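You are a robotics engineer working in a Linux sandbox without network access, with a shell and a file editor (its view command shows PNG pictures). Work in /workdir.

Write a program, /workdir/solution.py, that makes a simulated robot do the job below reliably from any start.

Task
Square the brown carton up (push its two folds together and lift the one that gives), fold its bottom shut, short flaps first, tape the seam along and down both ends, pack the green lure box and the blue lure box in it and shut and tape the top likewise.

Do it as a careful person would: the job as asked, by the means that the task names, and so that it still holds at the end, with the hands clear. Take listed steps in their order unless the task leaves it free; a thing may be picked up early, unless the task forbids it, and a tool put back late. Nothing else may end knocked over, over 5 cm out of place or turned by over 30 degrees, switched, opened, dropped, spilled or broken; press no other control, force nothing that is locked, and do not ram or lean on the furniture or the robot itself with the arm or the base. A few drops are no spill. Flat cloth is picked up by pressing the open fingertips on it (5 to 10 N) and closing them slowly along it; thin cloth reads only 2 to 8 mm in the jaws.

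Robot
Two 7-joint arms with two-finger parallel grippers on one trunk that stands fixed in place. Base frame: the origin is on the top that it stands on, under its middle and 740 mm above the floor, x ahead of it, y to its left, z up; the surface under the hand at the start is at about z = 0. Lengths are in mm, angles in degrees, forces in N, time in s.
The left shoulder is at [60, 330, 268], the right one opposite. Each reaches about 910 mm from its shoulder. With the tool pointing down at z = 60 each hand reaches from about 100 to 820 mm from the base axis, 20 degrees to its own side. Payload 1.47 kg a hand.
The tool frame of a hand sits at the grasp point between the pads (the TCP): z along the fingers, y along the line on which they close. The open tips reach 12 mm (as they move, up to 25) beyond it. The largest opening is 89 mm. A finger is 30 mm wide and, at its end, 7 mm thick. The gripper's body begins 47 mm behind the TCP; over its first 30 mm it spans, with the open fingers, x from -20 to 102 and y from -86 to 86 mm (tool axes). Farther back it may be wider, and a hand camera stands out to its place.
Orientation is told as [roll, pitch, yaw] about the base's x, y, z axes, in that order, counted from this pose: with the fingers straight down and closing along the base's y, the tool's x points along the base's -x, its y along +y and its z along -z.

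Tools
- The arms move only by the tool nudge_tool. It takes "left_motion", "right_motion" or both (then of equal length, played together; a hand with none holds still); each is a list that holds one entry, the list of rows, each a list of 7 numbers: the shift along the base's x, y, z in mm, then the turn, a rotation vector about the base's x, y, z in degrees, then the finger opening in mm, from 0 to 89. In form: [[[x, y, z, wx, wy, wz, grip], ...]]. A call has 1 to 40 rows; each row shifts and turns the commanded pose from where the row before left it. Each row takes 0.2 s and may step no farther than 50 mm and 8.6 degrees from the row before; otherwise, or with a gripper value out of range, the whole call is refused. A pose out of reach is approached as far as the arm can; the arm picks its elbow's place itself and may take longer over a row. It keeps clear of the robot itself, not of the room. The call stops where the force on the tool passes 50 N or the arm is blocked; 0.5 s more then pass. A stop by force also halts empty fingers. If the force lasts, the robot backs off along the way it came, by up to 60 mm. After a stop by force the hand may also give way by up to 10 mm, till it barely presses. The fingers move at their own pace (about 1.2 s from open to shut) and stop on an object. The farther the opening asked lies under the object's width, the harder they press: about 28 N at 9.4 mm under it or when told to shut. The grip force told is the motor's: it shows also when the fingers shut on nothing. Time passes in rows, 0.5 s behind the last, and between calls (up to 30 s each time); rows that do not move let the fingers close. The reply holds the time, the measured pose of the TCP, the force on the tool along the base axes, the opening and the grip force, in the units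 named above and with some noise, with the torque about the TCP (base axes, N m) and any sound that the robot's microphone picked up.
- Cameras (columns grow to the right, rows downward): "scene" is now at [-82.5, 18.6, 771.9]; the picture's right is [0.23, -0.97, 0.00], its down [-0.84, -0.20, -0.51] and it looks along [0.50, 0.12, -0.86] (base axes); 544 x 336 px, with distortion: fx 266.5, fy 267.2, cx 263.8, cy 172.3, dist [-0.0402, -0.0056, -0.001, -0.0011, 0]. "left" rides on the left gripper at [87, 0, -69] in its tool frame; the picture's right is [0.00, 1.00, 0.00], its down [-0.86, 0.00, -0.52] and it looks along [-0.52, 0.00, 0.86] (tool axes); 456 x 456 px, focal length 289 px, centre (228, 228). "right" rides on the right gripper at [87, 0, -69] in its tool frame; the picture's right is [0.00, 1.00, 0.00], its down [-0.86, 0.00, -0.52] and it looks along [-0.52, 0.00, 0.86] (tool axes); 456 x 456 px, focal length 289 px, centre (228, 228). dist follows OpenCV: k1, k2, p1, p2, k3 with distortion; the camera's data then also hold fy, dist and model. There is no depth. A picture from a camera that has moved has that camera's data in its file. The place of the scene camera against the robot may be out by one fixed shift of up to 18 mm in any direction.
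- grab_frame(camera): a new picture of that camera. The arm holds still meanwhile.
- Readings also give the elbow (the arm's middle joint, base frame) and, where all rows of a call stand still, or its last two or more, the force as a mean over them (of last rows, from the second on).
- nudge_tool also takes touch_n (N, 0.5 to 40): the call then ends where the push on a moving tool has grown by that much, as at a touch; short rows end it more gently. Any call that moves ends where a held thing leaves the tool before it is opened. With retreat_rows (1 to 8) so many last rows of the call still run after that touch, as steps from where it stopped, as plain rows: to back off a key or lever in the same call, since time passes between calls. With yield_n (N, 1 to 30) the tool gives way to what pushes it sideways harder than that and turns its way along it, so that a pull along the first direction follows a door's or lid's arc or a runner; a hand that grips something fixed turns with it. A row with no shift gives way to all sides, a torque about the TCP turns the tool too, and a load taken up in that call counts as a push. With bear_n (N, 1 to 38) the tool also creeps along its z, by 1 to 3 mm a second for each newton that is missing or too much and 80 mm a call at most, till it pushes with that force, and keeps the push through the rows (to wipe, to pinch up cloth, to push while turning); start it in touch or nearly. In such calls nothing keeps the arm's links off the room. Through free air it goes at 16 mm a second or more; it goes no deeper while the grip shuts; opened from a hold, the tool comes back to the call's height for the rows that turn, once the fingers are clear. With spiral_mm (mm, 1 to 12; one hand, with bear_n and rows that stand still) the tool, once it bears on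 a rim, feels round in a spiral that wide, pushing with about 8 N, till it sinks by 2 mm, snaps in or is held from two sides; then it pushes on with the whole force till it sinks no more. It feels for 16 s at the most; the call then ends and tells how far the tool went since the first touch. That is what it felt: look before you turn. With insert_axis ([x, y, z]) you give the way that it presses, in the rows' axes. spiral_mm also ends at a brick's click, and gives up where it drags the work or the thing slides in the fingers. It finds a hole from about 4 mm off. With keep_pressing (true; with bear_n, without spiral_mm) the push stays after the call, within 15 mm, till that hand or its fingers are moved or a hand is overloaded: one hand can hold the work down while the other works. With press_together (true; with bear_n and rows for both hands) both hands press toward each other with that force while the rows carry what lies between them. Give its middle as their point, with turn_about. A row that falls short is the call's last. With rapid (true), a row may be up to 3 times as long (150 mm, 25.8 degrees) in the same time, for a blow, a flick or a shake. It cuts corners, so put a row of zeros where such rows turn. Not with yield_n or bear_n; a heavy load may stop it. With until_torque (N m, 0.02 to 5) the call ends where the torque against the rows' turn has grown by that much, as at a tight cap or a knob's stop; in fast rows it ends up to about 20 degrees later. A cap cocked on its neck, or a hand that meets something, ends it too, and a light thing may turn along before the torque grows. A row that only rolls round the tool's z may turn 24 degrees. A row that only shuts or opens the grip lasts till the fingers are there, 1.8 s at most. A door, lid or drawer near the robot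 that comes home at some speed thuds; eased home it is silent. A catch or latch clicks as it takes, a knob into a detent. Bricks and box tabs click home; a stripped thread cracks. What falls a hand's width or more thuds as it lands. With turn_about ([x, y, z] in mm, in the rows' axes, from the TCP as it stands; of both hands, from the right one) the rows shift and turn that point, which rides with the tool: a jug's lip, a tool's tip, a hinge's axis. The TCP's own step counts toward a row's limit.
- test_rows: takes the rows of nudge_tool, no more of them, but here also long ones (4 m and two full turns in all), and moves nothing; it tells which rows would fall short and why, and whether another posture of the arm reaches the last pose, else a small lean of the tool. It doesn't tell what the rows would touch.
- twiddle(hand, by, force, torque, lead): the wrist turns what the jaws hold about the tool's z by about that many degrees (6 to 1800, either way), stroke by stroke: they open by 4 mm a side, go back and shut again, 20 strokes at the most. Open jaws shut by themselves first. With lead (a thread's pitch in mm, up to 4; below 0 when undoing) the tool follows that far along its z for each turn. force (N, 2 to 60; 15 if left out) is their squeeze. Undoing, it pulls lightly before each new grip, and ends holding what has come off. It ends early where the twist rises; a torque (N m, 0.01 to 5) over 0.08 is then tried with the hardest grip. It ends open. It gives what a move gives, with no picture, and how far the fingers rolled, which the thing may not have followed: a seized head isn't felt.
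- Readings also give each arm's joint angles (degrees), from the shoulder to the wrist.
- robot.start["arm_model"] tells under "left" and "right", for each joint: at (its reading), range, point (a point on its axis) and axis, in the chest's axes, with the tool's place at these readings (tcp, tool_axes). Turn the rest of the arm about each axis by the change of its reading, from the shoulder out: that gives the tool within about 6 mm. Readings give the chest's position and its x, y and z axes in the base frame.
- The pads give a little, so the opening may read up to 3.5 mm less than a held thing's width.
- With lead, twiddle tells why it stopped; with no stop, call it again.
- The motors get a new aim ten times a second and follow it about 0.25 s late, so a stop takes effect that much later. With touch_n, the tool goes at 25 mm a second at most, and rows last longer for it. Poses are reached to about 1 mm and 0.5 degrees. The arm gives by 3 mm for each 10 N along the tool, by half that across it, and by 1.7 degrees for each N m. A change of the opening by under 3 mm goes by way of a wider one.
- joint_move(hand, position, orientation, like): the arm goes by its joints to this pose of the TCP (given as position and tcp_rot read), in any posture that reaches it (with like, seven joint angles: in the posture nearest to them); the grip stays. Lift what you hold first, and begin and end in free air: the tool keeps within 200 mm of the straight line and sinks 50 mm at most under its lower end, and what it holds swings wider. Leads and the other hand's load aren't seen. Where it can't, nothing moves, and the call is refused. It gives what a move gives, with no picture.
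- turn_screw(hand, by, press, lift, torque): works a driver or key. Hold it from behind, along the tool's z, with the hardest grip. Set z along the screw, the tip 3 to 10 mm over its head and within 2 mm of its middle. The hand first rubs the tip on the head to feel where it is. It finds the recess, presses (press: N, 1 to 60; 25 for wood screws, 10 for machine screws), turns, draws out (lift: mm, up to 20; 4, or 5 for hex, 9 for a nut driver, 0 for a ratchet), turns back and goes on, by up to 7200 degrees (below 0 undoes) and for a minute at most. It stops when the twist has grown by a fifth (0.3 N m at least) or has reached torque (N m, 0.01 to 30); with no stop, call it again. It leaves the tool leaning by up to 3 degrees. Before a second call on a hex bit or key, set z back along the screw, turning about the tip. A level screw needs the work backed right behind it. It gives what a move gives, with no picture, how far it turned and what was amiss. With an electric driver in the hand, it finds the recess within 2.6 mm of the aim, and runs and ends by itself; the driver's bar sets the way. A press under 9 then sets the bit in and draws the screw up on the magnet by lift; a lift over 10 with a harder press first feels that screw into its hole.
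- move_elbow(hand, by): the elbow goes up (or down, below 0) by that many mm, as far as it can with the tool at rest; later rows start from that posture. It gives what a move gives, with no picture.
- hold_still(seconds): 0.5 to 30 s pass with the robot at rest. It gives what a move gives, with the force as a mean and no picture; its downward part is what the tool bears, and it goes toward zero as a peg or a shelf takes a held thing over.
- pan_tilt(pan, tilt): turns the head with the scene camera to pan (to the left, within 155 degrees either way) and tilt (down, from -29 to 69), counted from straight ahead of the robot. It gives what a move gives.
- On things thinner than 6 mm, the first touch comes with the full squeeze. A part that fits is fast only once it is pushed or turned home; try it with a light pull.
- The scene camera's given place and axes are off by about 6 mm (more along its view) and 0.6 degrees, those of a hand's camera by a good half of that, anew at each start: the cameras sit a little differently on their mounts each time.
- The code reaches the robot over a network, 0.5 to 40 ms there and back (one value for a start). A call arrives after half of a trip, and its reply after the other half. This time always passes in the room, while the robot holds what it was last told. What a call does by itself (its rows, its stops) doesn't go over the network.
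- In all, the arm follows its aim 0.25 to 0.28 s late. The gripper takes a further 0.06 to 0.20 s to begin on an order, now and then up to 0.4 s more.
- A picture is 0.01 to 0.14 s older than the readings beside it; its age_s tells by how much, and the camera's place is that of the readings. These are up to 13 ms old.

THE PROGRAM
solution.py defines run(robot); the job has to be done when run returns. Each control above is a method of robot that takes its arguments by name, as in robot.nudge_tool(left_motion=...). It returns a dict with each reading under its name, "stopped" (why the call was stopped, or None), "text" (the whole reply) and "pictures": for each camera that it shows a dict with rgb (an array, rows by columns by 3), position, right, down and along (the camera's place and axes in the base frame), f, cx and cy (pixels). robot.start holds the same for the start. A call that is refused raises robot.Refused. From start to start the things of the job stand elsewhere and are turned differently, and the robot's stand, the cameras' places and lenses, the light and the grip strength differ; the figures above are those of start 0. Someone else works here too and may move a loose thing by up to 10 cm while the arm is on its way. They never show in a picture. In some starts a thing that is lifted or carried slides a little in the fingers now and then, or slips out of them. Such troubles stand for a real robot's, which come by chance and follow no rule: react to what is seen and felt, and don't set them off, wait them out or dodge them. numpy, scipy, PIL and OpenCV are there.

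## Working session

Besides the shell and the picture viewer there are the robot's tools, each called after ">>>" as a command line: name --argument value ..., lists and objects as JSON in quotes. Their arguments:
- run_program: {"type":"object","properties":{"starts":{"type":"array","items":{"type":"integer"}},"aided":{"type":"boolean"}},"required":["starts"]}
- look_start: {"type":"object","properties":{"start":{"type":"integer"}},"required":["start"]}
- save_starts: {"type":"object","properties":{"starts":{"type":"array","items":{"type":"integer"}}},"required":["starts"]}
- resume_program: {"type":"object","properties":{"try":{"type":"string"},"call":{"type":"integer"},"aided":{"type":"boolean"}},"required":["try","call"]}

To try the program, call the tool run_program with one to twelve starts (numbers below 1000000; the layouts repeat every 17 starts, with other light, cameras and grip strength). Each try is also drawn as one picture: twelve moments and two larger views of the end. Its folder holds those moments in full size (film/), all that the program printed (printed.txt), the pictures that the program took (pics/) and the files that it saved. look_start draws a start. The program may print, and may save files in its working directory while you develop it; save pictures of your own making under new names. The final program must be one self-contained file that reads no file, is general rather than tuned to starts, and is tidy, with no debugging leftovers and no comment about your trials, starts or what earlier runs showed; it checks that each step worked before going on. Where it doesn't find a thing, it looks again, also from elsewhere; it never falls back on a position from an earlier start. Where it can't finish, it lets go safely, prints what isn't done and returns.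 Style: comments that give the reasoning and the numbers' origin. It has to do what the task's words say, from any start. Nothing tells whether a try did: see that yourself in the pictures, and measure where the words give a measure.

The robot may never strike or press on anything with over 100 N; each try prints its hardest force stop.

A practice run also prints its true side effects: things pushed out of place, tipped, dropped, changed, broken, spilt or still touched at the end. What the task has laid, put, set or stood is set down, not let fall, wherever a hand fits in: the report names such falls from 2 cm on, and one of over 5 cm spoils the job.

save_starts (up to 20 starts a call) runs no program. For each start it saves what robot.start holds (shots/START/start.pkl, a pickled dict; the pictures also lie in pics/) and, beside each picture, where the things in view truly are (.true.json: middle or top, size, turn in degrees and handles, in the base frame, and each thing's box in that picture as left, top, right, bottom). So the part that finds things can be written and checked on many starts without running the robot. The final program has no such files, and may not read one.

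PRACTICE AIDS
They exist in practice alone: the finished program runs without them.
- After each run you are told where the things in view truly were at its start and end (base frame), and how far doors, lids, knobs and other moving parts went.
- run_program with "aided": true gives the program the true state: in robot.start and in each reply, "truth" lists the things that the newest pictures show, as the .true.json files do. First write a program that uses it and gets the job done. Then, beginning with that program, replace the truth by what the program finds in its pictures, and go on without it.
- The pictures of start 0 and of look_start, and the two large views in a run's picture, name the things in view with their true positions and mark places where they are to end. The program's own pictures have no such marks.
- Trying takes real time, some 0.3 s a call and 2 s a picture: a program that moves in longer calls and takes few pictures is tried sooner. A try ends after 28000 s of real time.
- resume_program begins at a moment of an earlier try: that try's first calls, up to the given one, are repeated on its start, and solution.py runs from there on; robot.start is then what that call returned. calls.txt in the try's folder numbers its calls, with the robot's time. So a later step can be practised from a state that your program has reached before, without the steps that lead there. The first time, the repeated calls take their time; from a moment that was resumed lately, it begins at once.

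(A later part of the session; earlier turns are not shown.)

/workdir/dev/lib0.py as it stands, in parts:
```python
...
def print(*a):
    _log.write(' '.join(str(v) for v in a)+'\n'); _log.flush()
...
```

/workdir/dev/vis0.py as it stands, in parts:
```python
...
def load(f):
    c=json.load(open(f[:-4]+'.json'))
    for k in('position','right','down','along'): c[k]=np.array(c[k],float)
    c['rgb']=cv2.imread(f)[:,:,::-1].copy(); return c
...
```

```bash
cd /workdir; sed -n 401,800p src/d_job.py; cat src/e_run.py
```

```text
        rig.set_grip(left=opening, right=opening)
        for hand in (RIGHT, LEFT):
            rig.travel(hand, [shifted(at(hand, 0), outward[hand] * 20 + Z * 70), at(hand, 0), at(hand, angle)])
        rig.move({hand: [shifted(at(hand, 0), outward[hand] * 15)]
                  + [at(hand, a) for a in np.arange(0, angle + 1, 6)] for hand in HANDS})
        rig.wait(3)
        if min(np.linalg.norm(rig.force(hand)) for hand in HANDS) < 2:
            raise Trouble('a hand has missed its flap')
        rig.move({hand: [at(hand, a) for a in np.linspace(angle, back, 8)]
                  + [shifted(at(hand, back), outward[hand] * 30 + Z * 100)] for hand in HANDS})
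        rig.rest(RIGHT, LEFT)

    def fold_bottom(self):
        """Creases give back 65 degrees, and the long flaps jam on short ones that stand up by over 5."""
        carton = self.carton(HALF_OPEN, OPEN, SHORT_IN, AJAR)
        if carton.flaps != AJAR:
            self.fold_pair(carton, {LEFT: carton.along, RIGHT: -carton.along}, 12, 0, 60, 150, 65)
            carton = self.carton(HALF_OPEN, OPEN, SHORT_IN)
            if carton.flaps != SHORT_IN:
                raise Trouble('the short flaps stay up')
        self.fold_pair(carton, {LEFT: -carton.ahead, RIGHT: carton.ahead}, 14, 60, 52, 78, 35)
        if self.carton(HALF_OPEN, SHORT_IN, AJAR).flaps != AJAR:
            raise Trouble('the long flaps stay up')

    def fold_top(self):
        """The goods leave no room to fold the short flaps past flat, so they spring up again unless
        the left hand holds them down until the far long flap lies over them."""
        rig = self.rig
        carton = self.carton(HALF_SHUT, OPEN, AJAR)
        along, ahead = carton.along, carton.ahead

        def holder(angle):      # its left finger folds the left flap; at the end its right one is on the other
            radius = np.interp(angle, (45, 90), (64, 67.5))
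            tips = carton.at(-20, (LONG + CARD) / 2 - radius * sin(angle) - 44.5 + 2 * cos(angle),
                             carton.waist + SHORT_CREASE + radius * cos(angle) + 2 * sin(angle))
            return on_tips(tips, upright(ahead, -20), 89)

        def short(angle):       # between the left hand and the far flap, whose edge its knuckles must miss
            return carton.on_flap(-along, upright(-along, 30), angle, np.interp(angle, (45, 90), (62, 56)), aside=16)

        def far(angle):
            return carton.on_flap(ahead, upright(ahead, 28), angle, 64, aside=-70)

        def near(angle):
            return carton.on_flap(-ahead, upright(-ahead, 14), angle, 52, 60, aside=-70)

        rig.set_grip(left=89, right=0)
        rig.travel(LEFT, [shifted(holder(0), along * 15 + Z * 80), holder(0), holder(97)])
        rig.travel(RIGHT, [shifted(short(0), Z * 80 - along * 20), short(0), short(97)])
        rig.move({LEFT: [shifted(holder(0), along * 15)] + [holder(a) for a in np.linspace(0, 45, 9)],
                  RIGHT: [shifted(short(0), -along * 15)] + [short(a) for a in np.linspace(0, 45, 9)]})
        rig.go(RIGHT, *[short(a) for a in np.linspace(50, 93, 9)])
        rig.go(LEFT, *[holder(a) for a in np.linspace(50, 93, 9)])
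        rig.go(RIGHT, shifted(short(93), Z * 25 - along * 10), shifted(short(93), Z * 140 - along * 70), step=25)
        rig.press(LEFT, -Z, HOLD_FORCE, 3, 30)
        rig.travel(RIGHT, [shifted(far(0), ahead * 20 + Z * 70), far(0), far(50)], mind_other=False)
        rig.go(RIGHT, shifted(far(0), ahead * 15))
        if rig.go(RIGHT, *[far(a) for a in np.linspace(0, 54, 14)], touch_n=15):      # a crease alone takes 8
            raise Trouble('the far flap jams on a short one')
        rig.go(LEFT, shifted(rig.pose[LEFT], Z * 20 - ahead * 7), shifted(rig.pose[LEFT], Z * 110 - ahead * 35 + along * 40), step=15)
        rig.go(RIGHT, *[far(a) for a in np.linspace(60, 88, 6)])
        rig.press(RIGHT, -Z, HOLD_FORCE, 3, 20)
        rig.set_grip(left=60)
        rig.travel(LEFT, [shifted(near(0), Z * 70 - ahead * 25), near(0), near(78)], mind_other=False)
        rig.go(LEFT, shifted(near(0), -ahead * 20), *[near(a) for a in np.linspace(0, 78, 14)])
        rig.wait(3)
        if np.linalg.norm(rig.force(LEFT)) < 2:
            raise Trouble('a hand has missed its flap')
        rig.move({hand: [flap(a) for a in np.linspace(78, 35, 8)] + [shifted(flap(35), outward * 20 + Z * 100)]
                  for hand, flap, outward in ((LEFT, near, -ahead), (RIGHT, far, ahead))})
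        rig.rest(RIGHT, LEFT)
        if self.carton(HALF_SHUT, OPEN, AJAR).flaps != AJAR:
            raise Trouble('the long flaps stay up')

    # ----- taping -----

    def reach_gun(self, way_for, opening):
        """Hover at the first of the poses that way_for gives for the gun's place, and look again from there."""
        rig = self.rig
        place = self.eyes.gun()
        rig.set_grip(right=opening)
        rig.travel(RIGHT, way_for(*place))
        seen = self.eyes.gun(search=False)
        if np.linalg.norm(seen[0] - place[0]) > 25 or seen[1] @ place[1] < cos(12):
            raise Trouble('the tape gun is not where it was')
        return seen

    def slide_gun(self, goal):
        """Draw the gun over the bench by its knob, which the fingers can pinch from any side."""
        rig = self.rig

        def way_for(origin, forward, turn):
            start, end = (on_tips(at + gun_axes(to) @ ROLL_AT + Z * ROLL_TOP, upright(rot(Z, turn) @ to), 40)
                          for at, to in ((origin, forward), goal))
            return [shifted(start, Z * 70), start, end, shifted(end, Z * 50)]

        place = self.eyes.gun()
        turn = max(range(-150, 181, 30), key=lambda turn: min(rig.margin(RIGHT, way_for(*place, turn)), 30) - abs(turn) / 30)
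        _, start, end, _ = way_for(*self.reach_gun(lambda *place: way_for(*place, turn), 50), turn)
        rig.go(RIGHT, shifted(start, Z * 14))
        if not rig.go(RIGHT, shifted(start, -Z * 8), step=2, touch_n=3):
            raise Trouble('the fingers did not meet the tape gun')
        rig.shift(RIGHT, Z * 1.5)       # the tips reach farther as they shut
        rig.set_grip(right=0)
        if abs(rig.width(RIGHT) - 2 * KNOB_RADIUS) > 5:
            raise Trouble('the knob of the tape gun is not in the fingers')
        rig.go(RIGHT, (level(end[0], rig.pose[RIGHT][0][2]), end[1]), step=10)
        rig.set_grip(right=50)
        rig.shift(RIGHT, Z * 70)
        rig.rest(RIGHT)

    def take_gun(self):
        rig = self.rig

        def way_for(origin, forward):
            grasp = origin + gun_axes(forward) @ GUN_GRASP, upright(forward, -GUN_SLANT)
            return [shifted(backed_off(grasp, 45), Z * 45), backed_off(grasp, 45), grasp, shifted(grasp, GUN_LIFT)]

        origin, forward = self.eyes.gun()
        if rig.margin(RIGHT, way_for(origin, forward)) < 12 or origin[0] > 300:
            self.slide_gun(GUN_STATION)
        place = self.reach_gun(way_for, 60)
        _, before, grasp, lifted = way_for(*place)
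        rig.go(RIGHT, before)
        if rig.go(RIGHT, grasp, step=5, touch_n=6):
            raise Trouble('the fingers landed on the tape gun')
        rig.set_grip(right=0)
        if abs(rig.width(RIGHT) - HANDLE_SIZE[1]) > 4:
            raise Trouble('the tape gun is not in the fingers')
        self.hold_gun(*self.eyes.held_gun(on_bench=True))
        del rig.things['gun']
        self.put_back = lambda: rig.holds(RIGHT) and self.return_gun(*place)
        rig.go(RIGHT, lifted, step=25, settle=4)

    def hold_gun(self, slant, grasp):
        origin, axes = self.gun_in_hand = gun_in_hand(slant, grasp)
        self.rig.load[RIGHT] = np.array([[*(origin + axes @ vec(*at)), radius] for *at, radius in GUN_BALLS])

    def check_gun(self):
        """The gun may have turned or slid in the fingers, and tape only takes if the roller lies flat."""
        slant, grasp = self.eyes.held_gun()
        self.hold_gun(slant, grasp)
        if abs(slant - GUN_SLANT) > 8 or np.linalg.norm(grasp - GUN_GRASP) > 12:
            raise Trouble('the tape gun has slid in the fingers')

    def return_gun(self, place, forward):
        rig = self.rig
        with contextlib.suppress(Trouble):
            self.hold_gun(*self.eyes.held_gun())
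        origin, axes = self.gun_in_hand
        tool = gun_axes(forward) @ axes.T
        end = place - tool @ origin, tool
        rig.travel(RIGHT, [shifted(end, GUN_LIFT), shifted(end, Z * 20), end, backed_off(end, 45)])
        rig.go(RIGHT, shifted(end, Z * 20), step=30)
        if not rig.shift(RIGHT, -Z * 45, step=3, touch_n=5):
            raise Trouble('the tape gun found no ground')
        self.put_back, rig.load[RIGHT] = None, NO_LOAD
        rig.set_grip(right=55)
        rig.go(RIGHT, backed_off(rig.pose[RIGHT], 40), shifted(backed_off(rig.pose[RIGHT], 45), Z * 50), step=25)
        rig.rest(RIGHT)

    def tidy_gun(self):
        for _ in range(3):
            origin, forward = self.eyes.gun()
            if np.linalg.norm(origin - self.gun_home[0]) < 25 and forward @ self.gun_home[1] > cos(15):
                return
            self.slide_gun(self.gun_home)
        raise Trouble('the tape gun is not back in its place')

    def gun_at(self, carton, along, height, rise):
        """The right hand's pose for the roller's middle over the seam's line and above the top. The gun
        moves to the right, and its handle has risen so far from that way."""
        forward, axle = carton.along * cos(rise) - Z * sin(rise), np.cross(carton.along, Z)
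        origin, axes = self.gun_in_hand
        tool = np.column_stack([forward, np.cross(axle, forward), axle]) @ axes.T
        return carton.at(0, along, carton.top + height) - tool @ (origin + axes @ ROLLER_AT), tool

    def roll(self, by, count, push, stiffness, free):
        """Roll along in some stretches, and set the roller's push anew after each."""
        rig, force = self.rig, TOP_FORCE if push[2] else END_FORCE
        try:
            rig.press(RIGHT, push, force, stiffness, 35, free)
            for _ in range(3):      # tape rips off the roll as soon as it has taken
                if 'rip' not in rig.sounds:
                    rig.shift(RIGHT, push, settle=3)
            for _ in range(count):
                rig.shift(RIGHT, by / count, step=6, settle=3)
                rig.press(RIGHT, push, force, stiffness, 12, free)
        except Trouble:
            if rig.holds(RIGHT):        # part the tape while the carton is still held
                rig.go(RIGHT, shifted(rig.pose[RIGHT], -push * 30), shifted(rig.pose[RIGHT], Z * 110 - level(push) * 80), step=20)
            raise

    def bring_gun(self, carton):
        """To the start of the tack, in a posture from which the whole strip can be laid as well."""
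        stations = [(-70, 90, 45), (-10, 12, 45), (-190, 80, 45), *TO_LEFT_END, (ROLLER_OUT, 15, 80), (-END, 12, 45),
                    (-ROLLER_OUT, -TAIL, 40), (-ROLLER_OUT - 110, 110, 40)]
        self.rig.travel(RIGHT, [self.gun_at(carton, *station) for station in stations], mind_other=False)

    def tack(self, carton):
        """The left hand shuts the long flaps, and a short piece of tape takes over from it."""
        rig = self.rig

        def shutting(angle):
            """A fingertip on each long flap, 50 from its crease."""
            opening = min(SHORT - 100 * sin(angle), 89)
            return on_tips(carton.at(0, 80, carton.top + 50 * cos(angle)), upright(carton.along, 14), opening), opening

        rig.set_grip(left=89)
        rig.travel(LEFT, [shifted(shutting(0)[0], Z * 60), shutting(90)[0]])
        for angle in (30, 45, 57, 70, 85):
            pose, opening = shutting(angle)
            rig.go(LEFT, pose, grip=opening, step=8)
        rig.hold_down(LEFT, 30)
        if abs(rig.measured(LEFT)[0][2] - shutting(90)[0][0][2]) > 7:
            raise Trouble('the long flaps do not lie flat')
        self.bring_gun(carton)
        self.check_gun()
        rig.go(RIGHT, self.gun_at(carton, -10, 22, 45), step=25)
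        rig.sounds.clear()
        self.roll(-carton.along * 90, 2, -Z, 1.8, self.tare(RIGHT))
        rig.go(RIGHT, self.gun_at(carton, -110, 30, 45), self.gun_at(carton, -190, 80, 45), step=20)
        rig.shift(LEFT, Z * 60, step=20)
        if rig.sounds.count('rip') < 2:       # the roll gives one for about each 25 mm
            raise Trouble('the tape did not take')
        carton.flaps = SHUT
        rig.things['carton'] = carton.block()

    def strip(self, carton):
        """One strip up the left end, along the seam and down the right end."""
        rig = self.rig
        way, out = -carton.along, ROLLER_OUT

        def through(*stations, step):
            rig.go(RIGHT, *[self.gun_at(carton, *station) for station in stations], step=step)

        # The left hand bears on the near flap's crease, where the gun passes it.
        hold = on_tips(carton.at(-66, 20, carton.top), upright(-carton.ahead, 28), 89)
        rig.set_grip(left=89)
        rig.travel(LEFT, [shifted(hold, Z * 60), hold])
        rig.go(LEFT, shifted(hold, Z * 3), step=15)
        rig.hold_down(LEFT, 30)
        self.check_gun()
        through(*TO_LEFT_END, step=30)
        free = self.tare(RIGHT)
        rig.sounds.clear()
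        self.roll(Z * (TAIL - 12), 2, way, 1.2, free)
        # Round each corner the roller is lifted off, for it would jam on the step between wall and flaps.
        through((out + 4, -12, 92), (out + 4, 18, 80), (END - 17, 18, 55), step=12)
        began, heard = rig.sounds[-1:] == ['rip'], len(rig.sounds)
        self.roll(way * (2 * END - 30), 5, -Z, 1.9, free)
        through((13 - END, 18, 50), (-out - 4, 18, 40), (-out - 4, -13, 40), step=12)
        whole = began and 'snap' not in rig.sounds[heard:]
        rig.sounds.clear()
        self.roll(-Z * (TAIL - 13), 2, -way, 1.7, free)
        whole = whole and rig.sounds[:1] == ['rip']
        # Drawn off the wall, the tape parts on the blade.
        through((-out - 30, -TAIL, 40), (-out - 80, 70 - TAIL, 40), (-out - 110, 110, 40), step=20)
        rig.go(LEFT, shifted(hold, Z * 30), shifted(hold, Z * 80), step=20)
        rig.rest(LEFT)
        if not whole:
            raise Trouble('the tape did not run from end to end')

    def tape(self, waist):
        rig = self.rig
        tacked = self.eyes.taped(self.carton(waist, AJAR)).sum() >= 5
        self.take_gun()
        carton = self.eyes.standing(waist, SHUT if tacked else AJAR)
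        if tacked:
            self.bring_gun(carton)
        else:
            self.tack(carton)
        self.strip(carton)
        self.put_back()
        self.eyes.gun()
        if not self.eyes.taped(self.eyes.standing(waist, SHUT)).all():
            raise Trouble('the seam is not taped all along')

    # ----- turning over and packing -----

    def carton(self, waist, *stages):
        """The standing carton. If it has been pushed from the work place, it is taken back there first."""
        carton = self.eyes.standing(waist, *stages)
        if not carton.in_place():
            self.make_room()
            self.carry_carton(carton)
            carton = self.eyes.standing(waist, *stages)
        return carton

    def carry_carton(self, carton, roll=0):
        """Squeeze the end walls between the fingertips and take the carton to the work place. On the
        way it may roll toward the robot, by 180 degrees or by the last 90 of them."""
        rig = self.rig
        squeeze = {LEFT: 0., RIGHT: 0.}
        # Its middle goes just high enough for its corners and the hands to clear the bench.
        heights = {0: carton.waist + vec(0, 10, 10, 10, 10), 90: (carton.waist, 100, 110, 90, HALF_SHUT + 10),
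                   180: (HALF_OPEN, 155, 155, 125, HALF_SHUT + 10)}[roll]

        def at(hand, t, gap=0.):
            # The wrists stay above and ahead of the fingertips all the way, so the hands tilt over
            # from one edge of their tips to the other.
            yaw, rolled = rot(Z, wrap(90 - yaw_of(carton.along)) * t), 180 - roll * (1 - t) if roll else 0
            inward, up = -SIDE[hand] * (yaw @ carton.along), yaw @ rot(carton.along, 20 - rolled) @ Z
            tilt = np.interp(rolled, (0, 76, 180), (45, 0, -38)) if roll else 70
            axes, edge = attitude(inward * cos(tilt) - up * sin(tilt), -up), 15 * np.sign(tilt)
            middle = level(carton.middle + (WORK_PLACE - carton.middle) * t, np.interp(t, (0, .15, .5, .8, 1), heights))
            if roll == 180:     # farther out, or the wrists would come too near the shoulders
                middle += X * 50 * sin(rolled)
            if roll == 90:      # the hands begin level, and hold it above its middle to keep off the bench
                middle += yaw @ rot(carton.along, -90 * t) @ Z * 25
            touch = middle - inward * (END + gap - squeeze[hand]) + up * edge
            return touch - axes @ vec(-edge, 0, tip_length(60)), axes

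        def keep_squeeze(t, most):
            for _ in range(10):
                missing = 14 - sum(SIDE[hand] * rig.force(hand)[1] for hand in HANDS) / 2
                if abs(missing) < 2.5:
                    return
                for hand in HANDS:
                    squeeze[hand] += np.clip(missing / 5, -2, 2)
                if squeeze[LEFT] > most:
                    break
                rig.move({hand: [at(hand, t)] for hand in HANDS}, settle=2)
            raise Trouble('the hands have no hold on the carton')

        def set_down():
            free = sum(rig.force(hand)[2] for hand in HANDS)
            room = min((middles[:, 2] - radii).min() for middles, radii in map(rig.balls, HANDS))
            for _ in range(int(room / 2)):
                rig.move({hand: [shifted(rig.pose[hand], -Z * 2)] for hand in HANDS}, settle=3)
                if sum(rig.force(hand)[2] for hand in HANDS) > free + 3:
                    break
            self.put_back = None
            rig.move({hand: [shifted(rig.pose[hand], Y * SIDE[hand] * 25), shifted(rig.pose[hand], vec(0, SIDE[hand] * 45, 130))]
                      for hand in HANDS}, step=20)

        rig.set_grip(left=60, right=60)
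        for hand in HANDS:
            rig.travel(hand, [shifted(at(hand, 0, 40), Z * 80)] + [at(hand, t) for t in np.linspace(0, 1, 13)])
        rig.move({hand: [at(hand, 0, 25), at(hand, 0, 4)] for hand in HANDS}, step=20)
        rig.move({hand: [at(hand, 0)] for hand in HANDS}, step=2, settle=2)
        self.put_back = set_down
        keep_squeeze(0, 15)
        most = squeeze[LEFT] + 7        # if it takes more, the fingertips have slid off the walls
        for leg in np.linspace(0, 1, 31)[1:].reshape(6, 5):
            rig.move({hand: [at(hand, t) for t in leg] for hand in HANDS}, step=15, settle=2)
            keep_squeeze(leg[-1], most)
        set_down()
        rig.things['carton'] = Carton(WORK_PLACE, Y, HALF_SHUT if roll else carton.waist).block()
        rig.rest(RIGHT, LEFT)

    def turn_over(self):
        """If it slides in the hands on the way, it is set down on a long wall and rolled on from there."""
        for _ in range(4):
            self.make_room()
            carton = self.eyes.standing(HALF_OPEN, SHUT)      # its outline is much the same whichever side is up
            if self.eyes.taped(carton).mean() > .5:
                roll = 180
            elif self.eyes.wall_up(carton):
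                roll, carton = 90, Carton(carton.at((HALF_SHUT - HALF_OPEN) / 2, 0, 0), carton.along, SHORT / 2 + CARD)
            else:
                return
            self.carry_carton(carton, roll if carton.in_place() else 0)
        raise Trouble('the carton has not turned over')

    def pack(self, name):
        """The knuckles are as wide as the carton, and would lift it on their way out. So the hand goes
        in turned by 30 degrees, which leaves 4 mm on each side, and one box lies on the other."""
        rig = self.rig
        for _ in range(3):
            carton = self.carton(HALF_SHUT, OPEN)
            middle, along = carton.at(0, 0, 2 * CARD + LURE_BOX[2] * (LURES.index(name) + .5)), rot(Z, 30) @ carton.along
            if name in self.over_carton and self.eyes.holds_lure(carton, name):
                break
            plan = self.plan_lure(name, [(middle - carton.along * 6 * sign, along * sign) for sign in (1, -1)], 190, (0,))
            if plan[0] < 5:
                self.set_aside(name)
                continue
            self.over_carton.add(name)
            hand = self.carry_lure(name, plan, 190, 56)
            seen = self.eyes.lure_below(hand, lure_block(middle, along))
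            rig.rest(hand)
            if seen:
                break
        else:
            raise Trouble(f'the {name} lure box is not in the carton')
        rig.things[name] = lure_block(middle, along)
        self.loose.remove(name)

    def steps(self):
        return [('look over the bench', self.survey), ('slide the carton into place and set the head camera', self.aim_camera),
                ('square the carton up', self.square_up), ('stand it bottom up', self.stand_up),
                ('set it square', self.set_square), ('fold the bottom', self.fold_bottom),
                ('tape the bottom', lambda: self.tape(HALF_OPEN)),
                ('turn the carton over', self.turn_over), ('pack the green lure box', lambda: self.pack('green')),
                ('pack the blue lure box', lambda: self.pack('blue')), ('fold the top', self.fold_top),
                ('tape the top', lambda: self.tape(HALF_SHUT)), ('put the tape gun back', self.tidy_gun)]


def run(robot):
    """Do the steps in their order. Each looks first, so one that went wrong is simply tried again."""
    job = Job(robot)
    steps = job.steps()
    for index, (name, step) in enumerate(steps):
        for _ in range(ATTEMPTS):
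            try:
                step()
                break
            except (Trouble, robot.Refused) as trouble:
                print(f'Could not {name}: {trouble}.')
                job.recover()
        else:
            print('Not done:', '; '.join(name for name, _ in steps[index:]))
            return
    print('The carton is packed and taped.')
```

```bash
cd /workdir/dev; cat sp.py; cat b; cat lg; cat sm; cat harness.py | head -120
```

```text
# sp.py run n1 n2 ... [scale cols]: show frames
import sys; from ds import *
import os
S=float(os.environ.get('S',1)); C=int(os.environ.get('C',3))
ims=[]
for a in sys.argv[1:]:
    r,ns=a.split('#'); b,s=r.split('/')
    for n in ns.split(','):
        d=pickle.load(open(f'/workdir/runs/{b}_start{s}/frame_{int(n):03d}.pkl','rb')); im=d['pic']['rgb']
        if d['camera']=='scene' and os.environ.get('CROP'): im=im[40:290,130:430]
        ims.append(tag(big(np.clip(im*1.25,0,255).astype(np.uint8),S),f'{r}#{n}'))
show(ims,min(C,len(ims)))
#!/bin/bash
# b first last call0 [extra files]: build solution.py (FROM=run for resumes)
cd /workdir; f=$1; l=$2; c=$3; shift 3
( cat src/a_geom.py src/b_arm.py src/c_eyes.py src/d_job.py src/e_run.py dev/harness.py; for x in "$@"; do cat dev/$x; done; echo "FIRST,LAST,CALL0,FROM=$f,$l,$c,'$FROM'" ) > solution.py; python3 -m py_compile solution.py && echo ok
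#!/bin/bash
# lg batch/start from to
r=/workdir/runs/${1%/*}_start${1#*/}/log.txt
awk -v a=$2 -v b=$3 '/^#/{n=substr($1,2)+0} n>=a&&n<=b' $r | if [ -z "$ALL" ]; then sed 's/blue@[^ ]* //; s/green@[^ ]* //; s/redt@[^ ]*//'; else cat; fi | sed 's/ \["(.*//; s/nudge //; s/  */ /g' | cut -c1-${W:-150}
#!/bin/bash
# summary of a batch's troubles
cd /workdir/runs; b=${1:-$(ls | sort | tail -1 | cut -c1-3)}
for d in $(ls -d ${b}_* | sort -V); do echo -n "$d: "; awk '/^=====/{s=$2} /^#/{c=$1} /TROUBLE|Traceback/{t=substr($0,9,'${W:-70}'); if(t!=p) printf "\n    [%s %s] %s",s,c,t; else printf " (again)"; p=t} /thud|snap|crack/{ } END{print ""}' $d/log.txt; done

_log=open('log.txt','w')
np.set_printoptions(precision=1,suppress=True,linewidth=220)
def log(*a):
    _log.write(' '.join(f'{v:.1f}' if isinstance(v,float) else str(v) for v in a)+'\n'); _log.flush()
_N=[0];_STEP=[0];_T={}
_call=Rig.call
def _brief():
    out=[]
    for n,t in _T.items():
        if 'brown carton ' in n and 'now' in t:
            if 'left wall' in n or 'right wall' in n or (abs(t['now'])<4 and 'flap' in n): continue
            out.append(''.join(w[0] for w in n.replace('brown carton ','').split())+f":{t['now']}")
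        elif n=='brown carton' or 'lure' in n or 'gun' in n: out.append(f"{n[:5]}@{[int(v) for v in t['centre']]}y{t['yaw']:.0f}t{t.get('tilt',0):.0f}".replace(' ',''))
    return ' '.join(sorted(out))
def _logged(self,control,**k):
    n=len(self.sounds); r=_call(self,control,**k); _N[0]+=1
    if control=='grab_frame':
        import pickle
        _T.clear(); _T.update({t['name']:t for t in r.get('truth',[])})
        pickle.dump(dict(camera=k['camera'],pic=r['pictures'][k['camera']],last={a:b for a,b in self.last.items() if a not in('pictures','text')},step=_STEP[0],things=dict(self.things),load=dict(self.load),cal=(_JOB[0].eyes.correction,_JOB[0].eyes.bench)),open(f'frame_{_N[0]:03d}.pkl','wb'))
        log(f"#{_N[0]} {self.last['time_s']:.0f}s pic",k['camera'],_brief())
    else:
        hs=[h for h in HANDS if h+'_motion' in k or k.get('hand')==h]
        log(f"#{_N[0]} {r['time_s']:.0f}s",control[:5],*[f"{h[0].upper()} {np.round(self.measured(h)[0]).astype(int)} F{self.force(h)} w{self.width(h)}"+(f" g{self.last[h+'_grip_force']:.0f}" if self.opening[h]==0 else '')+(f" q{self.posture(h).astype(int)}" if control=='joint_move' else '') for h in hs],
            {a:b for a,b in k.items() if a in('touch_n','bear_n')} or '',*self.sounds[n:],'' if not r['stopped'] else 'STOP '+r['stopped'][11:75], '')
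        if 'out of reach' in r['text']: log('   !!',[l for l in r['text'].split('\n') if 'out of reach' in l],self.posture(LEFT),self.posture(RIGHT))
    return r
Rig.call=_logged
def _f(v):
    if isinstance(v,Carton): return f'{v.middle[:2]} y{yaw_of(v.along):.1f} skew{v.skew:.1f} {v.flaps}'
    if isinstance(v,(tuple,list)): return '('+' '.join(_f(x) for x in v)+')'
    if isinstance(v,np.ndarray): return f'y{yaw_of(v):.1f}' if v.shape==(3,) and abs(np.linalg.norm(v)-1)<1e-6 else ''.join(str(int(x)) for x in v) if v.dtype==bool else str(v) if v.ndim==1 else '..'
    return f'{v:.2f}' if isinstance(v,(float,np.floating)) else str(v)
def _spy(cls,name):
    f=getattr(cls,name)
    def g(*a,**k):
        r=f(*a,**k); log('   >',name,*[x for x in a[1:2] if isinstance(x,str)],_f(r)); return r
    setattr(cls,name,g)
for _n in('find_lying','find_standing','find_lure','find_gun'): _spy(View,_n)
for _n in('wall_up','taped','lure_below','holds_lure','held_gun'): _spy(Eyes,_n)
for _n in('plan_lure','parking_place','drag_lure'): _spy(Job,_n)
_JOB=[None]; _init=Job.__init__; _steps=Job.steps
def _i(self,robot): _init(self,robot); _JOB[0]=self
Job.__init__=_i
def _wrap(i,name,f):
    def g():
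        import traceback
        log('=====',i,name,'call',_N[0]); _STEP[0]=i
        try: f(); after(_JOB[0],i)
        except Trouble as t:
            log('TROUBLE',t,[f.line[:60] for f in traceback.extract_tb(t.__traceback__)[1:3]]); _JOB[0].rig.call('grab_frame',camera='scene'); raise
    return name,g
def _s(self):
    if FIRST: prepare(self)
    return [_wrap(i,*s) for i,s in enumerate(_steps(self)) if FIRST<=i<=LAST]
Job.steps=_s
def after(job,i): pass
_run=run
def run(robot):
    import pickle,traceback
    if 'arm_model' not in robot.start or 'chest position' not in robot.start:
        d=pickle.load(open('/workdir/shots/7/start.pkl','rb'))
        for k in('arm_model','chest position'): robot.start.setdefault(k,d[k])
    _N[0]=CALL0
    try: _run(robot); log('===== end call',_N[0])
    except Exception:
        log(*[l for l in traceback.format_exc().split('\n') if '~~' not in l and '^^' not in l and 'File' not in l][-7:]); log('Traceback')
def prepare(job):
    import pickle,glob
    d=pickle.load(open([f for f in sorted(glob.glob(f'/workdir/runs/{FROM}/frame_*.pkl')) if int(f[-7:-4])<=CALL0][-1],'rb'))
    job.eyes.correction,job.eyes.bench=d['cal']; job.rig.things=d['things']; job.gun_home=GUN_STATION
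    job.loose=list(LURES)[max(0,min(2,FIRST-8)):]
    for h in HANDS:
        if job.rig.last[h+'_grip_force']>10: job.rig.opening[h]=0
```

```bash
cd /workdir/dev; S=1 C=3 python3 sp.py "075/54#248,251,256,262,253,259"; ALL=1 ./lg 075/54 236 256 | cut -c1-330
```

```text
#236 474s R [ 297 -290 300] F[ 0.8 -0.6 -3.1] w22.1 g23 
#237 476s R [ 296 -287 300] F[ 0.1 -1.8 -3.8] w22.1 g23 
#238 477s R [ 297 -283 300] F[-0.2 -6.2 -3.8] w22.5 g23 rip 
#239 479s R [ 297 -284 288] F[-0.9 -4.8 -3.6] w22.5 g23 rip 
#240 480s R [ 298 -282 288] F[-0.6 -7.6 -4.1] w22.5 g23 
#241 482s R [ 298 -283 276] F[-0.6 -5.7 -3.1] w22.5 g23 rip 
#242 483s R [ 298 -282 277] F[-0.5 -7.1 -4.5] w22.5 g23 
#243 485s R [ 295 -365 333] F[-0.3 0.2 0.1] w0.2 g19 snap STOP row 9 (right hand): the held thing left the tool; the commanded 
TROUBLE stopped in row 9 (right hand): the held thing left the tool; the commanded pose is now the measured one
#244 485s pic scene bbf:90.1 blue@[236,238,16]y90t0 brown@[223,-34,119]y-91t90 bw:90.1 fbf:90.3 green@[72,119,16]y180t0 lbf:90.0 rbf:90.0 redt@[367,-3
#245 487s L [233 -18 292] F[-0.4 -0.1 0.5] w88.8 
#246 489s joint R [ 344 -478 345] F[-1.3 -0.5 -0.5] w0.2 g18 q[ 14 -38 -29 126 -16 87 -8] 
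#247 492s joint L [301 446 330] F[ 0. -0.5 0.2] w88.8 q[ 32 -56 -33 133 -27 96 7] 
===== 6 tape the bottom call 247
#248 492s pic scene blue@[236,238,16]y90t0 brown@[223,-34,119]y-91t90 green@[72,119,16]y180t0 lbf:90.0 rbf:90.0 redt@[367,-330,27]y130t176
 > find_standing (0.94 [298.8 -36. ] y89.9 skew1.0 (87, 45, 45))
#249 492s pic scene blue@[236,238,16]y90t0 brown@[223,-34,119]y-91t90 green@[72,119,16]y180t0 lbf:90.0 rbf:90.0 redt@[367,-330,27]y130t176
 > taped 111111111111111111111
#250 494s R [ 344 -478 344] F[0.5 0.5 1. ] w59.8 
#251 494s pic right blue@[236,238,16]y90t0 brown@[223,-34,119]y-91t90 green@[72,119,16]y180t0 lbf:90.0 rbf:90.0 redt@[367,-330,27]y130t176
 > find_gun (0 None None)
#252 497s joint L [262 -34 396] F[-0.4 0.5 -0.2] w88.8 q[ 32 -26 34 117 -14 71 68] 
#253 497s pic left bbf:90.1 blue@[236,238,16]y90t0 brown@[223,-34,119]y-91t90 bw:90.1 fbf:90.3 green@[72,119,16]y180t0 lbf:90.0 rbf:90.0 redt@[367,-33
 > find_gun (0 None None)
#254 500s joint L [302 445 331] F[-0.4 0.4 0.3] w88.8 q[ 32 -56 -33 133 -27 96 7] 
#255 502s joint R [ 212 -250 326] F[0.3 0. 0.4] w59.8 q[ 46 -89 8 159 -14 88 45] 
#256 502s pic right bbf:90.1 blue@[236,238,16]y90t0 brown@[223,-34,119]y-91t90 bw:90.1 fbf:90.3 green@[72,119,16]y180t0 lbf:90.0 rbf:90.0 redt@[367,-3
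 > find_gun (0 None None)
```

View /workdir/v/a.png

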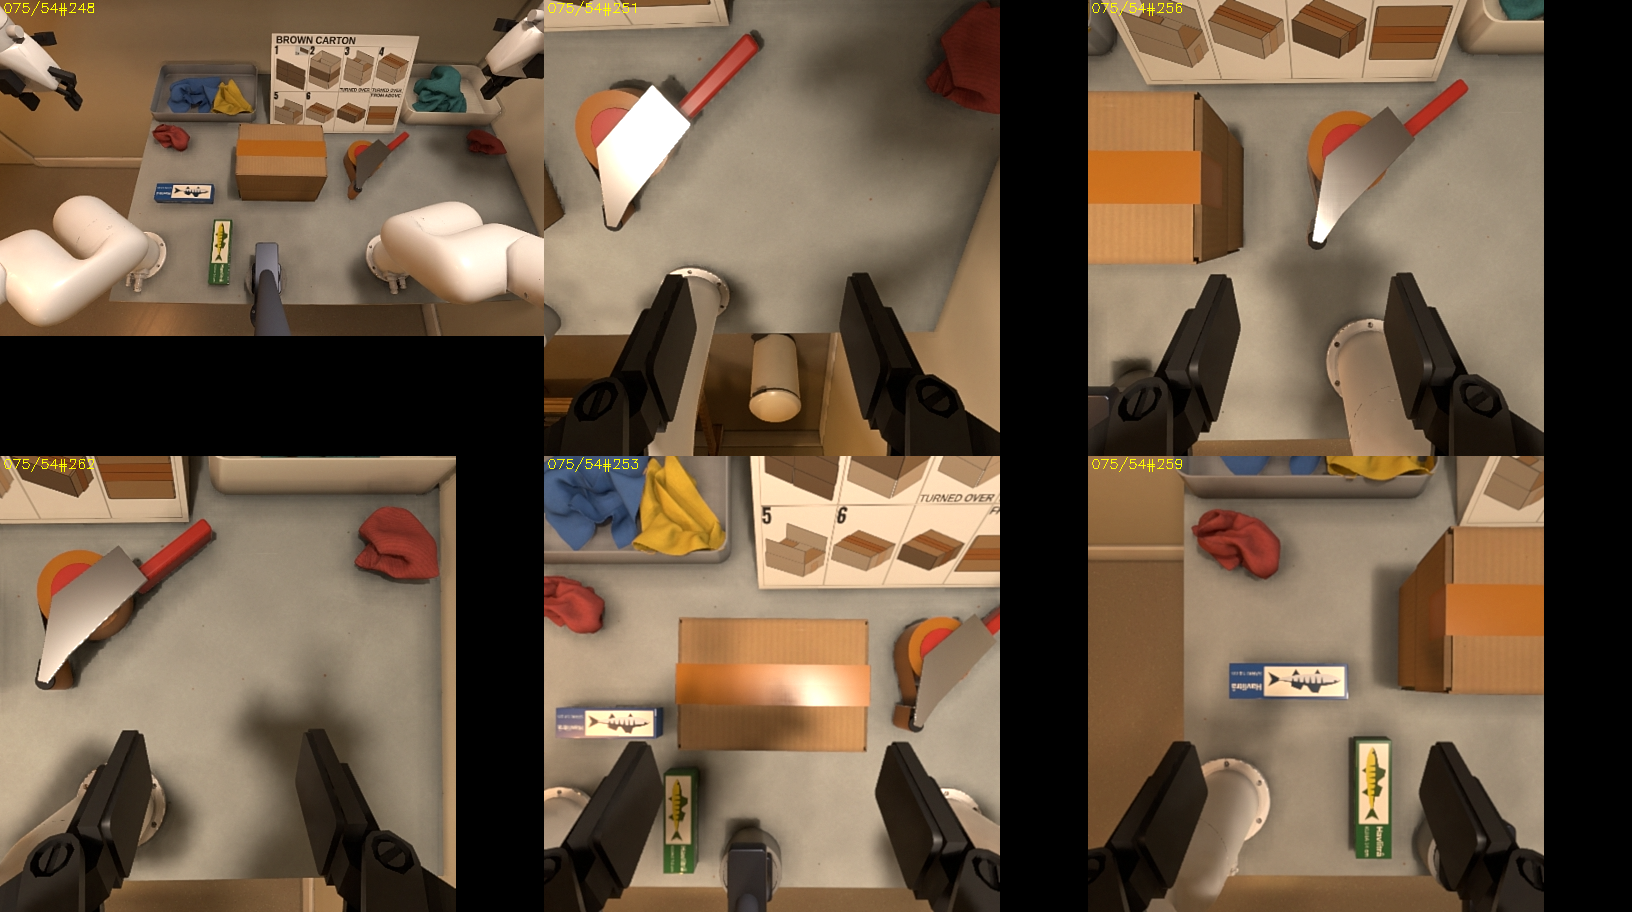

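```bash
cd /workdir/runs; for d in $(ls -d 06[3-9]_* 07[0-5]_* | sort -V); do [ -f $d/log.txt ] && awk -v d=$d '/^=====/{s=$2} /^#/{c=$1} /TROUBLE/ && /left the tool|slipped|slid/{print d, "step",s,c,substr($0,9,70)}' $d/log.txt; done; ls -d 06[3-9]_* 07[0-5]_* | cut -c1-3 | uniq -c
```

```text
063_start11 step 9 #115 stopped in row 7 (right hand): the held thing left the tool; the comma
066_start27 step 13 #486 the tape gun is not where it was ['self.slide_gun(self.gun_home)', '_,
066_start27 step 13 #504 the tape gun is not where it was ['self.slide_gun(self.gun_home)', '_,
066_start27 step 13 #522 the tape gun is not where it was ['self.slide_gun(self.gun_home)', '_,
066_start27 step 13 #540 the tape gun is not where it was ['self.slide_gun(self.gun_home)', '_,
066_start27 step 13 #558 the tape gun is not where it was ['self.slide_gun(self.gun_home)', '_,
067_start18 step 10 #328 stopped in row 4 (left hand): the held thing left the tool; the comman
067_start26 step 7 #159 stopped in row 11 (right hand): the held thing left the tool; the comm
067_start28 step 1 #74 the flat carton does not slide into place ['fold, across = self.place_
073_start33 step 1 #20 stopped in row 1 (left hand): the held thing left the tool; the comman
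073_start37 step 1 #46 the left hand cannot reach [ 112. -166.  135.] ['fold, across = self.p
073_start37 step 1 #51 the left hand cannot reach [ 112. -166.  135.] ['fold, across = self.p
073_start37 step 1 #56 the left hand cannot reach [ 112. -166.  135.] ['fold, across = self.p
073_start37 step 1 #61 the left hand cannot reach [ 112. -165.  135.] ['fold, across = self.p
073_start37 step 1 #66 the left hand cannot reach [ 113. -166.  135.] ['fold, across = self.p
073_start40 step 8 #376 what the right hand held has slipped out ["('turn the carton over', se
073_start43 step 9 #288 stopped in row 3 (left hand): the held thing left the tool; the comman
074_start37 step 1 #53 stopped in row 3 (right hand): the held thing left the tool; the comma
074_start47 step 8 #414 stopped in row 7 (right hand): the held thing left the tool; the comma
075_start54 step 6 #243 stopped in row 9 (right hand): the held thing left the tool; the comma
075_start55 step 1 #23 stopped in row 6 (right hand): the held thing left the tool; the comma
075_start57 step 6 #200 stopped in row 17 (right hand): the held thing left the tool; the comm
075_start60 step 6 #224 stopped in row 9 (right hand): the held thing left the tool; the comma
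075_start62 step 1 #24 stopped in row 7 (right hand): the held thing left the tool; the comma
075_start62 step 1 #40 stopped in row 4 (right hand): the held thing left the tool; the comma
075_start62 step 6 #172 stopped in row 7 (right hand): the held thing left the tool; the comma
     12 063
     12 064
      3 065
      8 066
     10 067
      1 068
      1 069
      1 070
      1 071
      1 072
     12 073
     10 074
     12 075
```

```bash
cd /workdir/dev; cat ds.py vt.py ed.py h_abort.py h_noleaf.py h_tails.py; cat t22.py; python3 - <<'E'
import pickle
for r,n in (('075_start54',248),('075_start60',229)):
    d=pickle.load(open(f'/workdir/runs/{r}/frame_{n}.pkl','rb'))
    print([t for t in d['last']['truth'] if 'gun' in t['name']])
E
```

```text
import glob,pickle,numpy as np,cv2,re
def frames(pat='063',step=None,cam=None):
    for r in sorted(glob.glob(f'/workdir/runs/{pat}_*'),key=lambda r:(r[-20:].split('_')[0],int(r.split('start')[-1]))):
        for f in sorted(glob.glob(r+'/frame_*.pkl')):
            d=pickle.load(open(f,'rb'))
            if (step is None or d['step'] in step) and (cam is None or d['camera'] in cam):
                d['id']=r.split('/')[-1].replace('_start','/')+'#'+f[-7:-4]; d['run']=r; d['n']=int(f[-7:-4]); d['T']={t['name']:t for t in d['last'].get('truth',[])}; yield d
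def show(ims,cols,out='/workdir/v/a.png'):
    H=max(i.shape[0] for i in ims);W=max(i.shape[1] for i in ims)
    ims=[cv2.copyMakeBorder(i if i.ndim==3 else cv2.cvtColor(i,8),0,H-i.shape[0],0,W-i.shape[1],0) for i in ims]
    while len(ims)%cols: ims.append(ims[0]*0)
    cv2.imwrite(out,np.vstack([np.hstack(ims[i:i+cols]) for i in range(0,len(ims),cols)])[:,:,::-1])
def tag(im,t): return cv2.putText(np.ascontiguousarray(im),t,(3,12),0,.45,(255,255,0))
def big(im,s): return cv2.resize(im,None,fx=s,fy=s,interpolation=cv2.INTER_CUBIC if s>1 else cv2.INTER_AREA)
import sys,time
from ds import *
exec(''.join(open('/workdir/src/'+f).read() for f in('a_geom.py','b_arm.py','c_eyes.py')))
np.set_printoptions(precision=1,suppress=True,linewidth=200)
class R:
    def __init__(s,d): s.start=d['last']; s.d=d
    def grab_frame(s,camera): return dict(s.d['last'],text='',pictures={s.d['camera']:s.d['pic']})
_E={}
def eyes_for(d):
    if d['run'] not in _E: _E[d['run']]=Eyes(Rig(R(d)))
    e=_E[d['run']]; e.rig.robot.d=d; e.rig.last=dict(d['last']); return e
def view_of(d): return eyes_for(d).picture(d['camera'])
def overlay(v,d,solids=(),layer=None,S=3,box=None):
    rgb=d['pic']['rgb']
    if 'dist' in d['pic']: rgb=cv2.undistort(rgb,np.vstack([np.column_stack([np.diag(v.focal), v.centre - .5]), Z]),vec(*d['pic']['dist']))
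    im=cv2.resize(rgb,tuple((v.size*S).tolist()),interpolation=cv2.INTER_CUBIC).astype(np.float32)*1.3
    if layer is not None: im=im*.45+cv2.resize(layer,tuple((v.size*S).tolist()),interpolation=0)[...,None]*vec(120,120,120)
    im[...,2]+=cv2.resize(1-v.seen,tuple((v.size*S).tolist()),interpolation=0)*90
    im=np.clip(im,0,255).astype(np.uint8)
    for s in solids: cv2.polylines(im,[cv2.convexHull(((v.project(s)*S-.5)*16).astype(np.int32))],True,(0,255,0),1,cv2.LINE_AA,4)
    if box: im=im[box[1]*S:box[3]*S,box[0]*S:box[2]*S]
    return tag(im,d['id'])
def T(d,key): return next((t for n,t in d['T'].items() if n.endswith(key)),None)
def true_flat(d):
    w=T(d,'inside')
    if w: u=heading(w['yaw']+180); return level(w['top'])+np.cross(u,Z)*37+u*110,u
def true_standing(d,waist):
    th=90
    for k,f in (('back wall',lambda a:180-a),('left wall',lambda a:a),('right wall',lambda a:a)):
        if T(d,k): th=f(T(d,k)['now'])
    f=d['T'].get('brown carton')
    if f: u=heading(f['yaw']); u*=np.sign(u[1]); a=np.cross(u,Z); return level(f['centre'])+(a*sin(th)*(1 if waist>100 else -1)-u*cos(th))*76,yaw_of(u),90-th
    f=T(d,'inside')
    if f: u=heading(f['yaw']); u*=np.sign(u[1]); return level(f['top']),yaw_of(u),90-th
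import os
def calibrated(pat):
    """eyes per run, calibrated as in step 3"""
    fn=f'/tmp/cal_{pat}.pkl'
    if os.path.exists(fn): return pickle.load(open(fn,'rb'))
    out={}; runs={}
    for d in frames(pat,step=(0,3)): runs.setdefault(d['run'],[]).append(d)
    for r,ds_ in runs.items():
        view_of(ds_[0])
        lefts=[d for d in ds_ if d['step']==3 and d['camera']=='left'][-2:]
        if len(lefts)<2: continue
        views=[view_of(d) for d in lefts]; e=eyes_for(ds_[-1]); e.calibrate(views); out[r]=e.correction,e.bench
    pickle.dump(out,open(fn,'wb')); return out
def ceyes(d,cal):
    e=eyes_for(d); e.correction,e.bench=cal[d['run']]; return e
def cview(d,cal,**k): return ceyes(d,cal).picture(d['camera'],**k)
def true_held(d,rig):
    t=T(d,'tape gun')
    if not t or 'handles' not in t: return None
    tcp,R=rig.measured(RIGHT); c=R.T@(vec(*t['centre'])-tcp)
    h=R.T@(vec(*t['handles'][0])-tcp); a=unit((c-h)*vec(1,0,1)); b=upright(X,-40).T[:,1]; A=np.column_stack([a,b,np.cross(a,b)])
    return c-A@vec(0,0,29),A
A,B,C,D,E_=['/workdir/src/'+f for f in('a_geom.py','b_arm.py','c_eyes.py','d_job.py','e_run.py')]
def sub(f,a,b,n=1):
    s=open(f).read(); assert s.count(a)>=1,('missing',a); assert n==0 or s.count(a)==n,(a,s.count(a)); open(f,'w').write(s.replace(a,b))

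# abort the first full roll at some leg
_mv=Rig.move; _AB={'n':0,'done':False}
def _move(self,paths,*a,**k):
    r=_mv(self,paths,*a,**k)
    if _STEP[0]==7 and not _AB['done'] and k.get('step')==15 and k.get('settle')==2:
        _AB['n']+=1
        import os
        if _AB['n']==(3,3,2,4,5,1)[int(abs(_JOB[0].gun_home[0][0]*10))%6]:
            _AB['done']=True; raise Trouble(f"ABORT at leg {_AB['n']}")
    return r
Rig.move=_move
LEAF=False
def _look(job,hand,place,side,lean):
    axes=upright(side,lean)
    job.rig.travel(hand,[(place-axes@vec(87,0,-69),axes)]); job.rig.call('grab_frame',camera=hand); job.rig.rest(hand)
def after(job,i):
    try:
        if i==0 and LEAF:
            for y in(-250,-80): _look(job,RIGHT,vec(420,y,290),-X,22)
        if i in(6,11):
            c=job.eyes.standing(HALF_OPEN if i==6 else HALF_SHUT,SHUT)
            for h in HANDS: _look(job,h,c.at(0,SIDE[h]*(END+170),c.top+110),c.along*SIDE[h],15)
    except Trouble as t: log('look failed',t)
LEAF=True
from vt import *
rows=[]
for d in frames('073',step=(0,6,11,12),cam=('right',)):
    if d['last']['right_grip_force']>10 and d['last']['right_width']>5: continue
    e=eyes_for(d); e.correction,e.bench=d['cal']; e.rig.things=d['things']
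    v=e.picture('right'); s,o,f=v.find_gun(); t=T(d,'tape gun')
    if o is None or not t: continue
    parts=red_parts(o,gun_axes(f)); m=v.colour['red']
    rows.append((v.agreement(parts[1:],m,v.seen),v.agreement(parts[:1],m,v.seen),s,d['id'],d['last']['right_width'],wrap(yaw_of(f)-t['yaw']),np.linalg.norm(o[:2]-t['centre'][:2]),v.sample(v.seen,parts[1][None]).mean()))
rows.sort()
for r in rows[:16]+rows[20::12]: print(*[f'{x:.2f}' if isinstance(x,(float,np.floating)) else x for x in r])
[{'name': 'red tape gun', 'centre': [367.0, -330.0, 27.0], 'size': [307.0, 125.0, 58.0], 'yaw': 130.0, 'tilt': 176, 'foot_top_z': [-13.0, 68.0], 'handles': [[413.0, -413.0, 21.0]]}]
[{'name': 'red tape gun', 'centre': [379.0, -271.0, 27.0], 'size': [307.0, 125.0, 58.0], 'yaw': 137.0, 'tilt': 176, 'foot_top_z': [-13.0, 68.0], 'handles': [[436.0, -347.0, 21.0]]}]
```

```bash
cd /workdir/runs; for d in $(ls -d 06[67]_* 07[3-5]_* | sort -V); do awk -v d=$d '/^=====/{s=$0} s~/tape the/ && / R \[/ && / w2[0-9]\.[0-9] g/{match($0,/ w2[0-9]\.[0-9] g[0-9]+/); split(substr($0,RSTART+2,RLENGTH-2),p," g"); n++; g+=p[2]; if(p[1]>w)w=p[1]} s~/tape the/ && /TROUBLE/ && /left the tool/{x=x" SLIP"} END{if(n) printf "%s g%.1f wmax%.1f %s\n",d,g/n,w,x}' $d/log.txt; done | sort -k2 | column -c 160
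```

```text
bash: column: command not found
```

```bash
cd /workdir/dev; W=130 ./lg 075/57 186 201; echo; W=130 ./lg 075/60 216 225; cat /workdir/runs/076_start54/log.txt | cut -c1-170 | head -40
```

```text
#186 385s L [244 -12 181] F[ 0.4 1.2 20. ] w89.5 
#187 385s pic right bbf:90.3 brown@[222,-30,119]y-90t90 bw:90.8 fbf:90.3 lbf:90.0 rbf:90.0 
 > held_gun (52.13 [-51. -17. 31.5])
#188 390s R [305 146 320] F[ 0.3 0.2 -5.4] w21.9 g19 
#189 392s R [305 146 320] F[-0.3 -0.5 -4.9] w21.9 g20 
#190 393s R [306 141 319] F[ 0.5 0.3 -3.7] w21.9 g20 
#191 395s R [305 135 320] F[ 0.1 0.6 -3.8] w21.9 g20 
#192 396s R [306 131 320] F[ 0.6 2.6 -4.3] w21.9 g20 
#193 397s R [305 129 320] F[ 0.5 2.7 -4.3] w21.9 g20 
#194 399s R [305 127 321] F[-0.4 5.1 -4.8] w21.9 g20 
#195 400s R [305 126 321] F[ 0.5 3.8 -3.6] w22.3 g20 
#196 401s R [305 126 321] F[ 0.6 4.5 -3.8] w22.3 g20 
#197 403s R [305 125 321] F[ 0.5 5.2 -3.6] w22.3 g20 
#198 404s R [305 124 333] F[ 0.3 5.1 -3.6] w22.3 g20 rip 
#199 406s R [305 124 344] F[ 0.7 5.7 -4.1] w22.3 g20 
#200 410s R [308 5 362] F[ 1.1 -2. 0.8] w0.1 g14 snap thud thud STOP row 17 (right hand): the held thing left the tool; the comman
TROUBLE stopped in row 17 (right hand): the held thing left the tool; the commanded pose is now the measured one
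#201 410s pic scene bbf:90.1 brown@[222,-30,119]y-90t90 bw:90.9 fbf:90.3 lbf:90.0 rbf:90.0

#216 443s R [ 297 -224 354] F[-0.2 1. 4.9] w22.1 g28 rip 
#217 445s R [ 294 -296 300] F[-0.6 -0.1 -3.8] w22.1 g28 
#218 447s R [ 294 -293 300] F[ 0.4 0.1 -3.4] w22.1 g28 
#219 448s R [ 294 -290 299] F[-0.1 -1.1 -4. ] w22.1 g28 
#220 450s R [ 295 -288 299] F[ 0.3 -3.9 -5.1] w22.1 g28 rip 
#221 451s R [ 295 -287 299] F[ 0.3 -5.1 -3.9] w22.1 g28 
#222 453s R [ 295 -286 288] F[ 0.7 -5.4 -4. ] w22.5 g28 
#223 454s R [ 296 -286 276] F[ 0.5 -4.9 -3.7] w22.5 g28 rip 
#224 456s R [ 292 -374 351] F[-0.8 -0.9 0.1] w0.0 g20 snap STOP row 9 (right hand): the held thing left the tool; the commanded 
TROUBLE stopped in row 9 (right hand): the held thing left the tool; the commanded pose is now the measured one
#225 456s pic scene bbf:90.2 brown@[222,-33,119]y-91t90 bw:90.1 fbf:90.3 lbf:90.0 rbf:90.0 
1 [296.6, -286.5, 277.0] [0.8, -0.9, -4.1] [-0.51, -0.02, -0.06] 22.4 22.7 [] None
2 [295.6, -292.6, 277.2] [0.1, 0.3, -4.0] [-0.32, 0.01, 0.01] 22.0 23.2 [] None
3 [295.9, -300.1, 276.2] [-0.4, 0.4, -4.0] [-0.3, -0.01, -0.02] 22.0 23.3 [] None
4 [296.6, -308.1, 276.8] [-0.7, -0.3, -3.5] [-0.33, -0.03, -0.01] 22.0 23.0 [] None
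5 [295.8, -312.7, 281.9] [0.5, 0.7, -4.3] [-0.29, 0.0, 0.0] 22.0 22.5 [] None
6 [295.7, -316.0, 288.8] [-0.1, -0.5, -5.0] [-0.29, 0.0, 0.03] 22.0 23.1 [] None
7 [296.1, -321.1, 295.4] [1.4, 0.0, -3.2] [-0.3, -0.02, -0.01] 22.0 23.1 [] None
8 [296.2, -324.7, 299.9] [0.2, 0.5, -3.9] [-0.28, -0.02, 0.01] 22.0 23.0 [] None
9 [295.6, -329.6, 305.3] [-0.5, -0.4, -3.0] [-0.29, -0.01, 0.02] 22.0 23.0 [] None
10 [295.8, -333.3, 311.1] [-0.7, 0.1, -3.0] [-0.29, -0.03, 0.01] 22.0 22.8 [] None
11 [295.4, -337.2, 317.7] [-0.2, 0.9, 1.0] [0.02, 0.02, -0.02] 0.0 18.7 ['snap'] stopped in row 1 (right hand): the held thing left the tool; the commanded pose is now th
12 [295.3, -337.1, 317.6] [-0.2, -0.6, 0.2] [0.02, -0.01, 0.01] 0.0 18.4 [] stopped in row 1 (right hand): the held thing left the tool; the commanded pose is now the mea
13 [295.3, -340.8, 322.9] [-0.1, 0.5, 0.9] [0.01, 0.01, -0.02] 0.0 18.7 [] None
14 [295.9, -345.5, 329.0] [0.1, 0.1, 0.6] [0.0, -0.01, 0.03] 0.0 19.0 [] None
15 [295.9, -350.1, 334.9] [0.5, 0.6, 0.5] [-0.03, -0.01, 0.01] 0.0 18.9 [] None
16 [295.5, -353.8, 339.9] [-0.5, 0.4, 0.1] [-0.03, -0.02, 0.0] 0.0 18.4 [] None
17 [296.3, -358.8, 354.3] [0.6, -0.7, 0.2] [0.0, 0.02, 0.02] 0.0 18.3 [] None
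18 [295.7, -364.0, 367.0] [-0.5, -0.2, -0.3] [-0.03, -0.02, -0.01] 0.0 18.9 [] None
19 [295.8, -369.2, 379.4] [0.6, -0.2, 0.5] [0.0, -0.01, 0.01] 0.0 18.6 [] None
20 [295.7, -373.4, 392.8] [0.1, 0.1, -0.4] [-0.02, -0.01, 0.03] 0.0 19.1 [] None
21 [295.0, -379.0, 406.0] [-0.6, 0.0, 0.6] [0.04, -0.02, -0.03] 0.0 19.1 [] None
22 [295.8, -384.0, 417.8] [-0.3, -0.2, 0.8] [-0.02, 0.01, 0.05] 0.0 18.2 [] None
```

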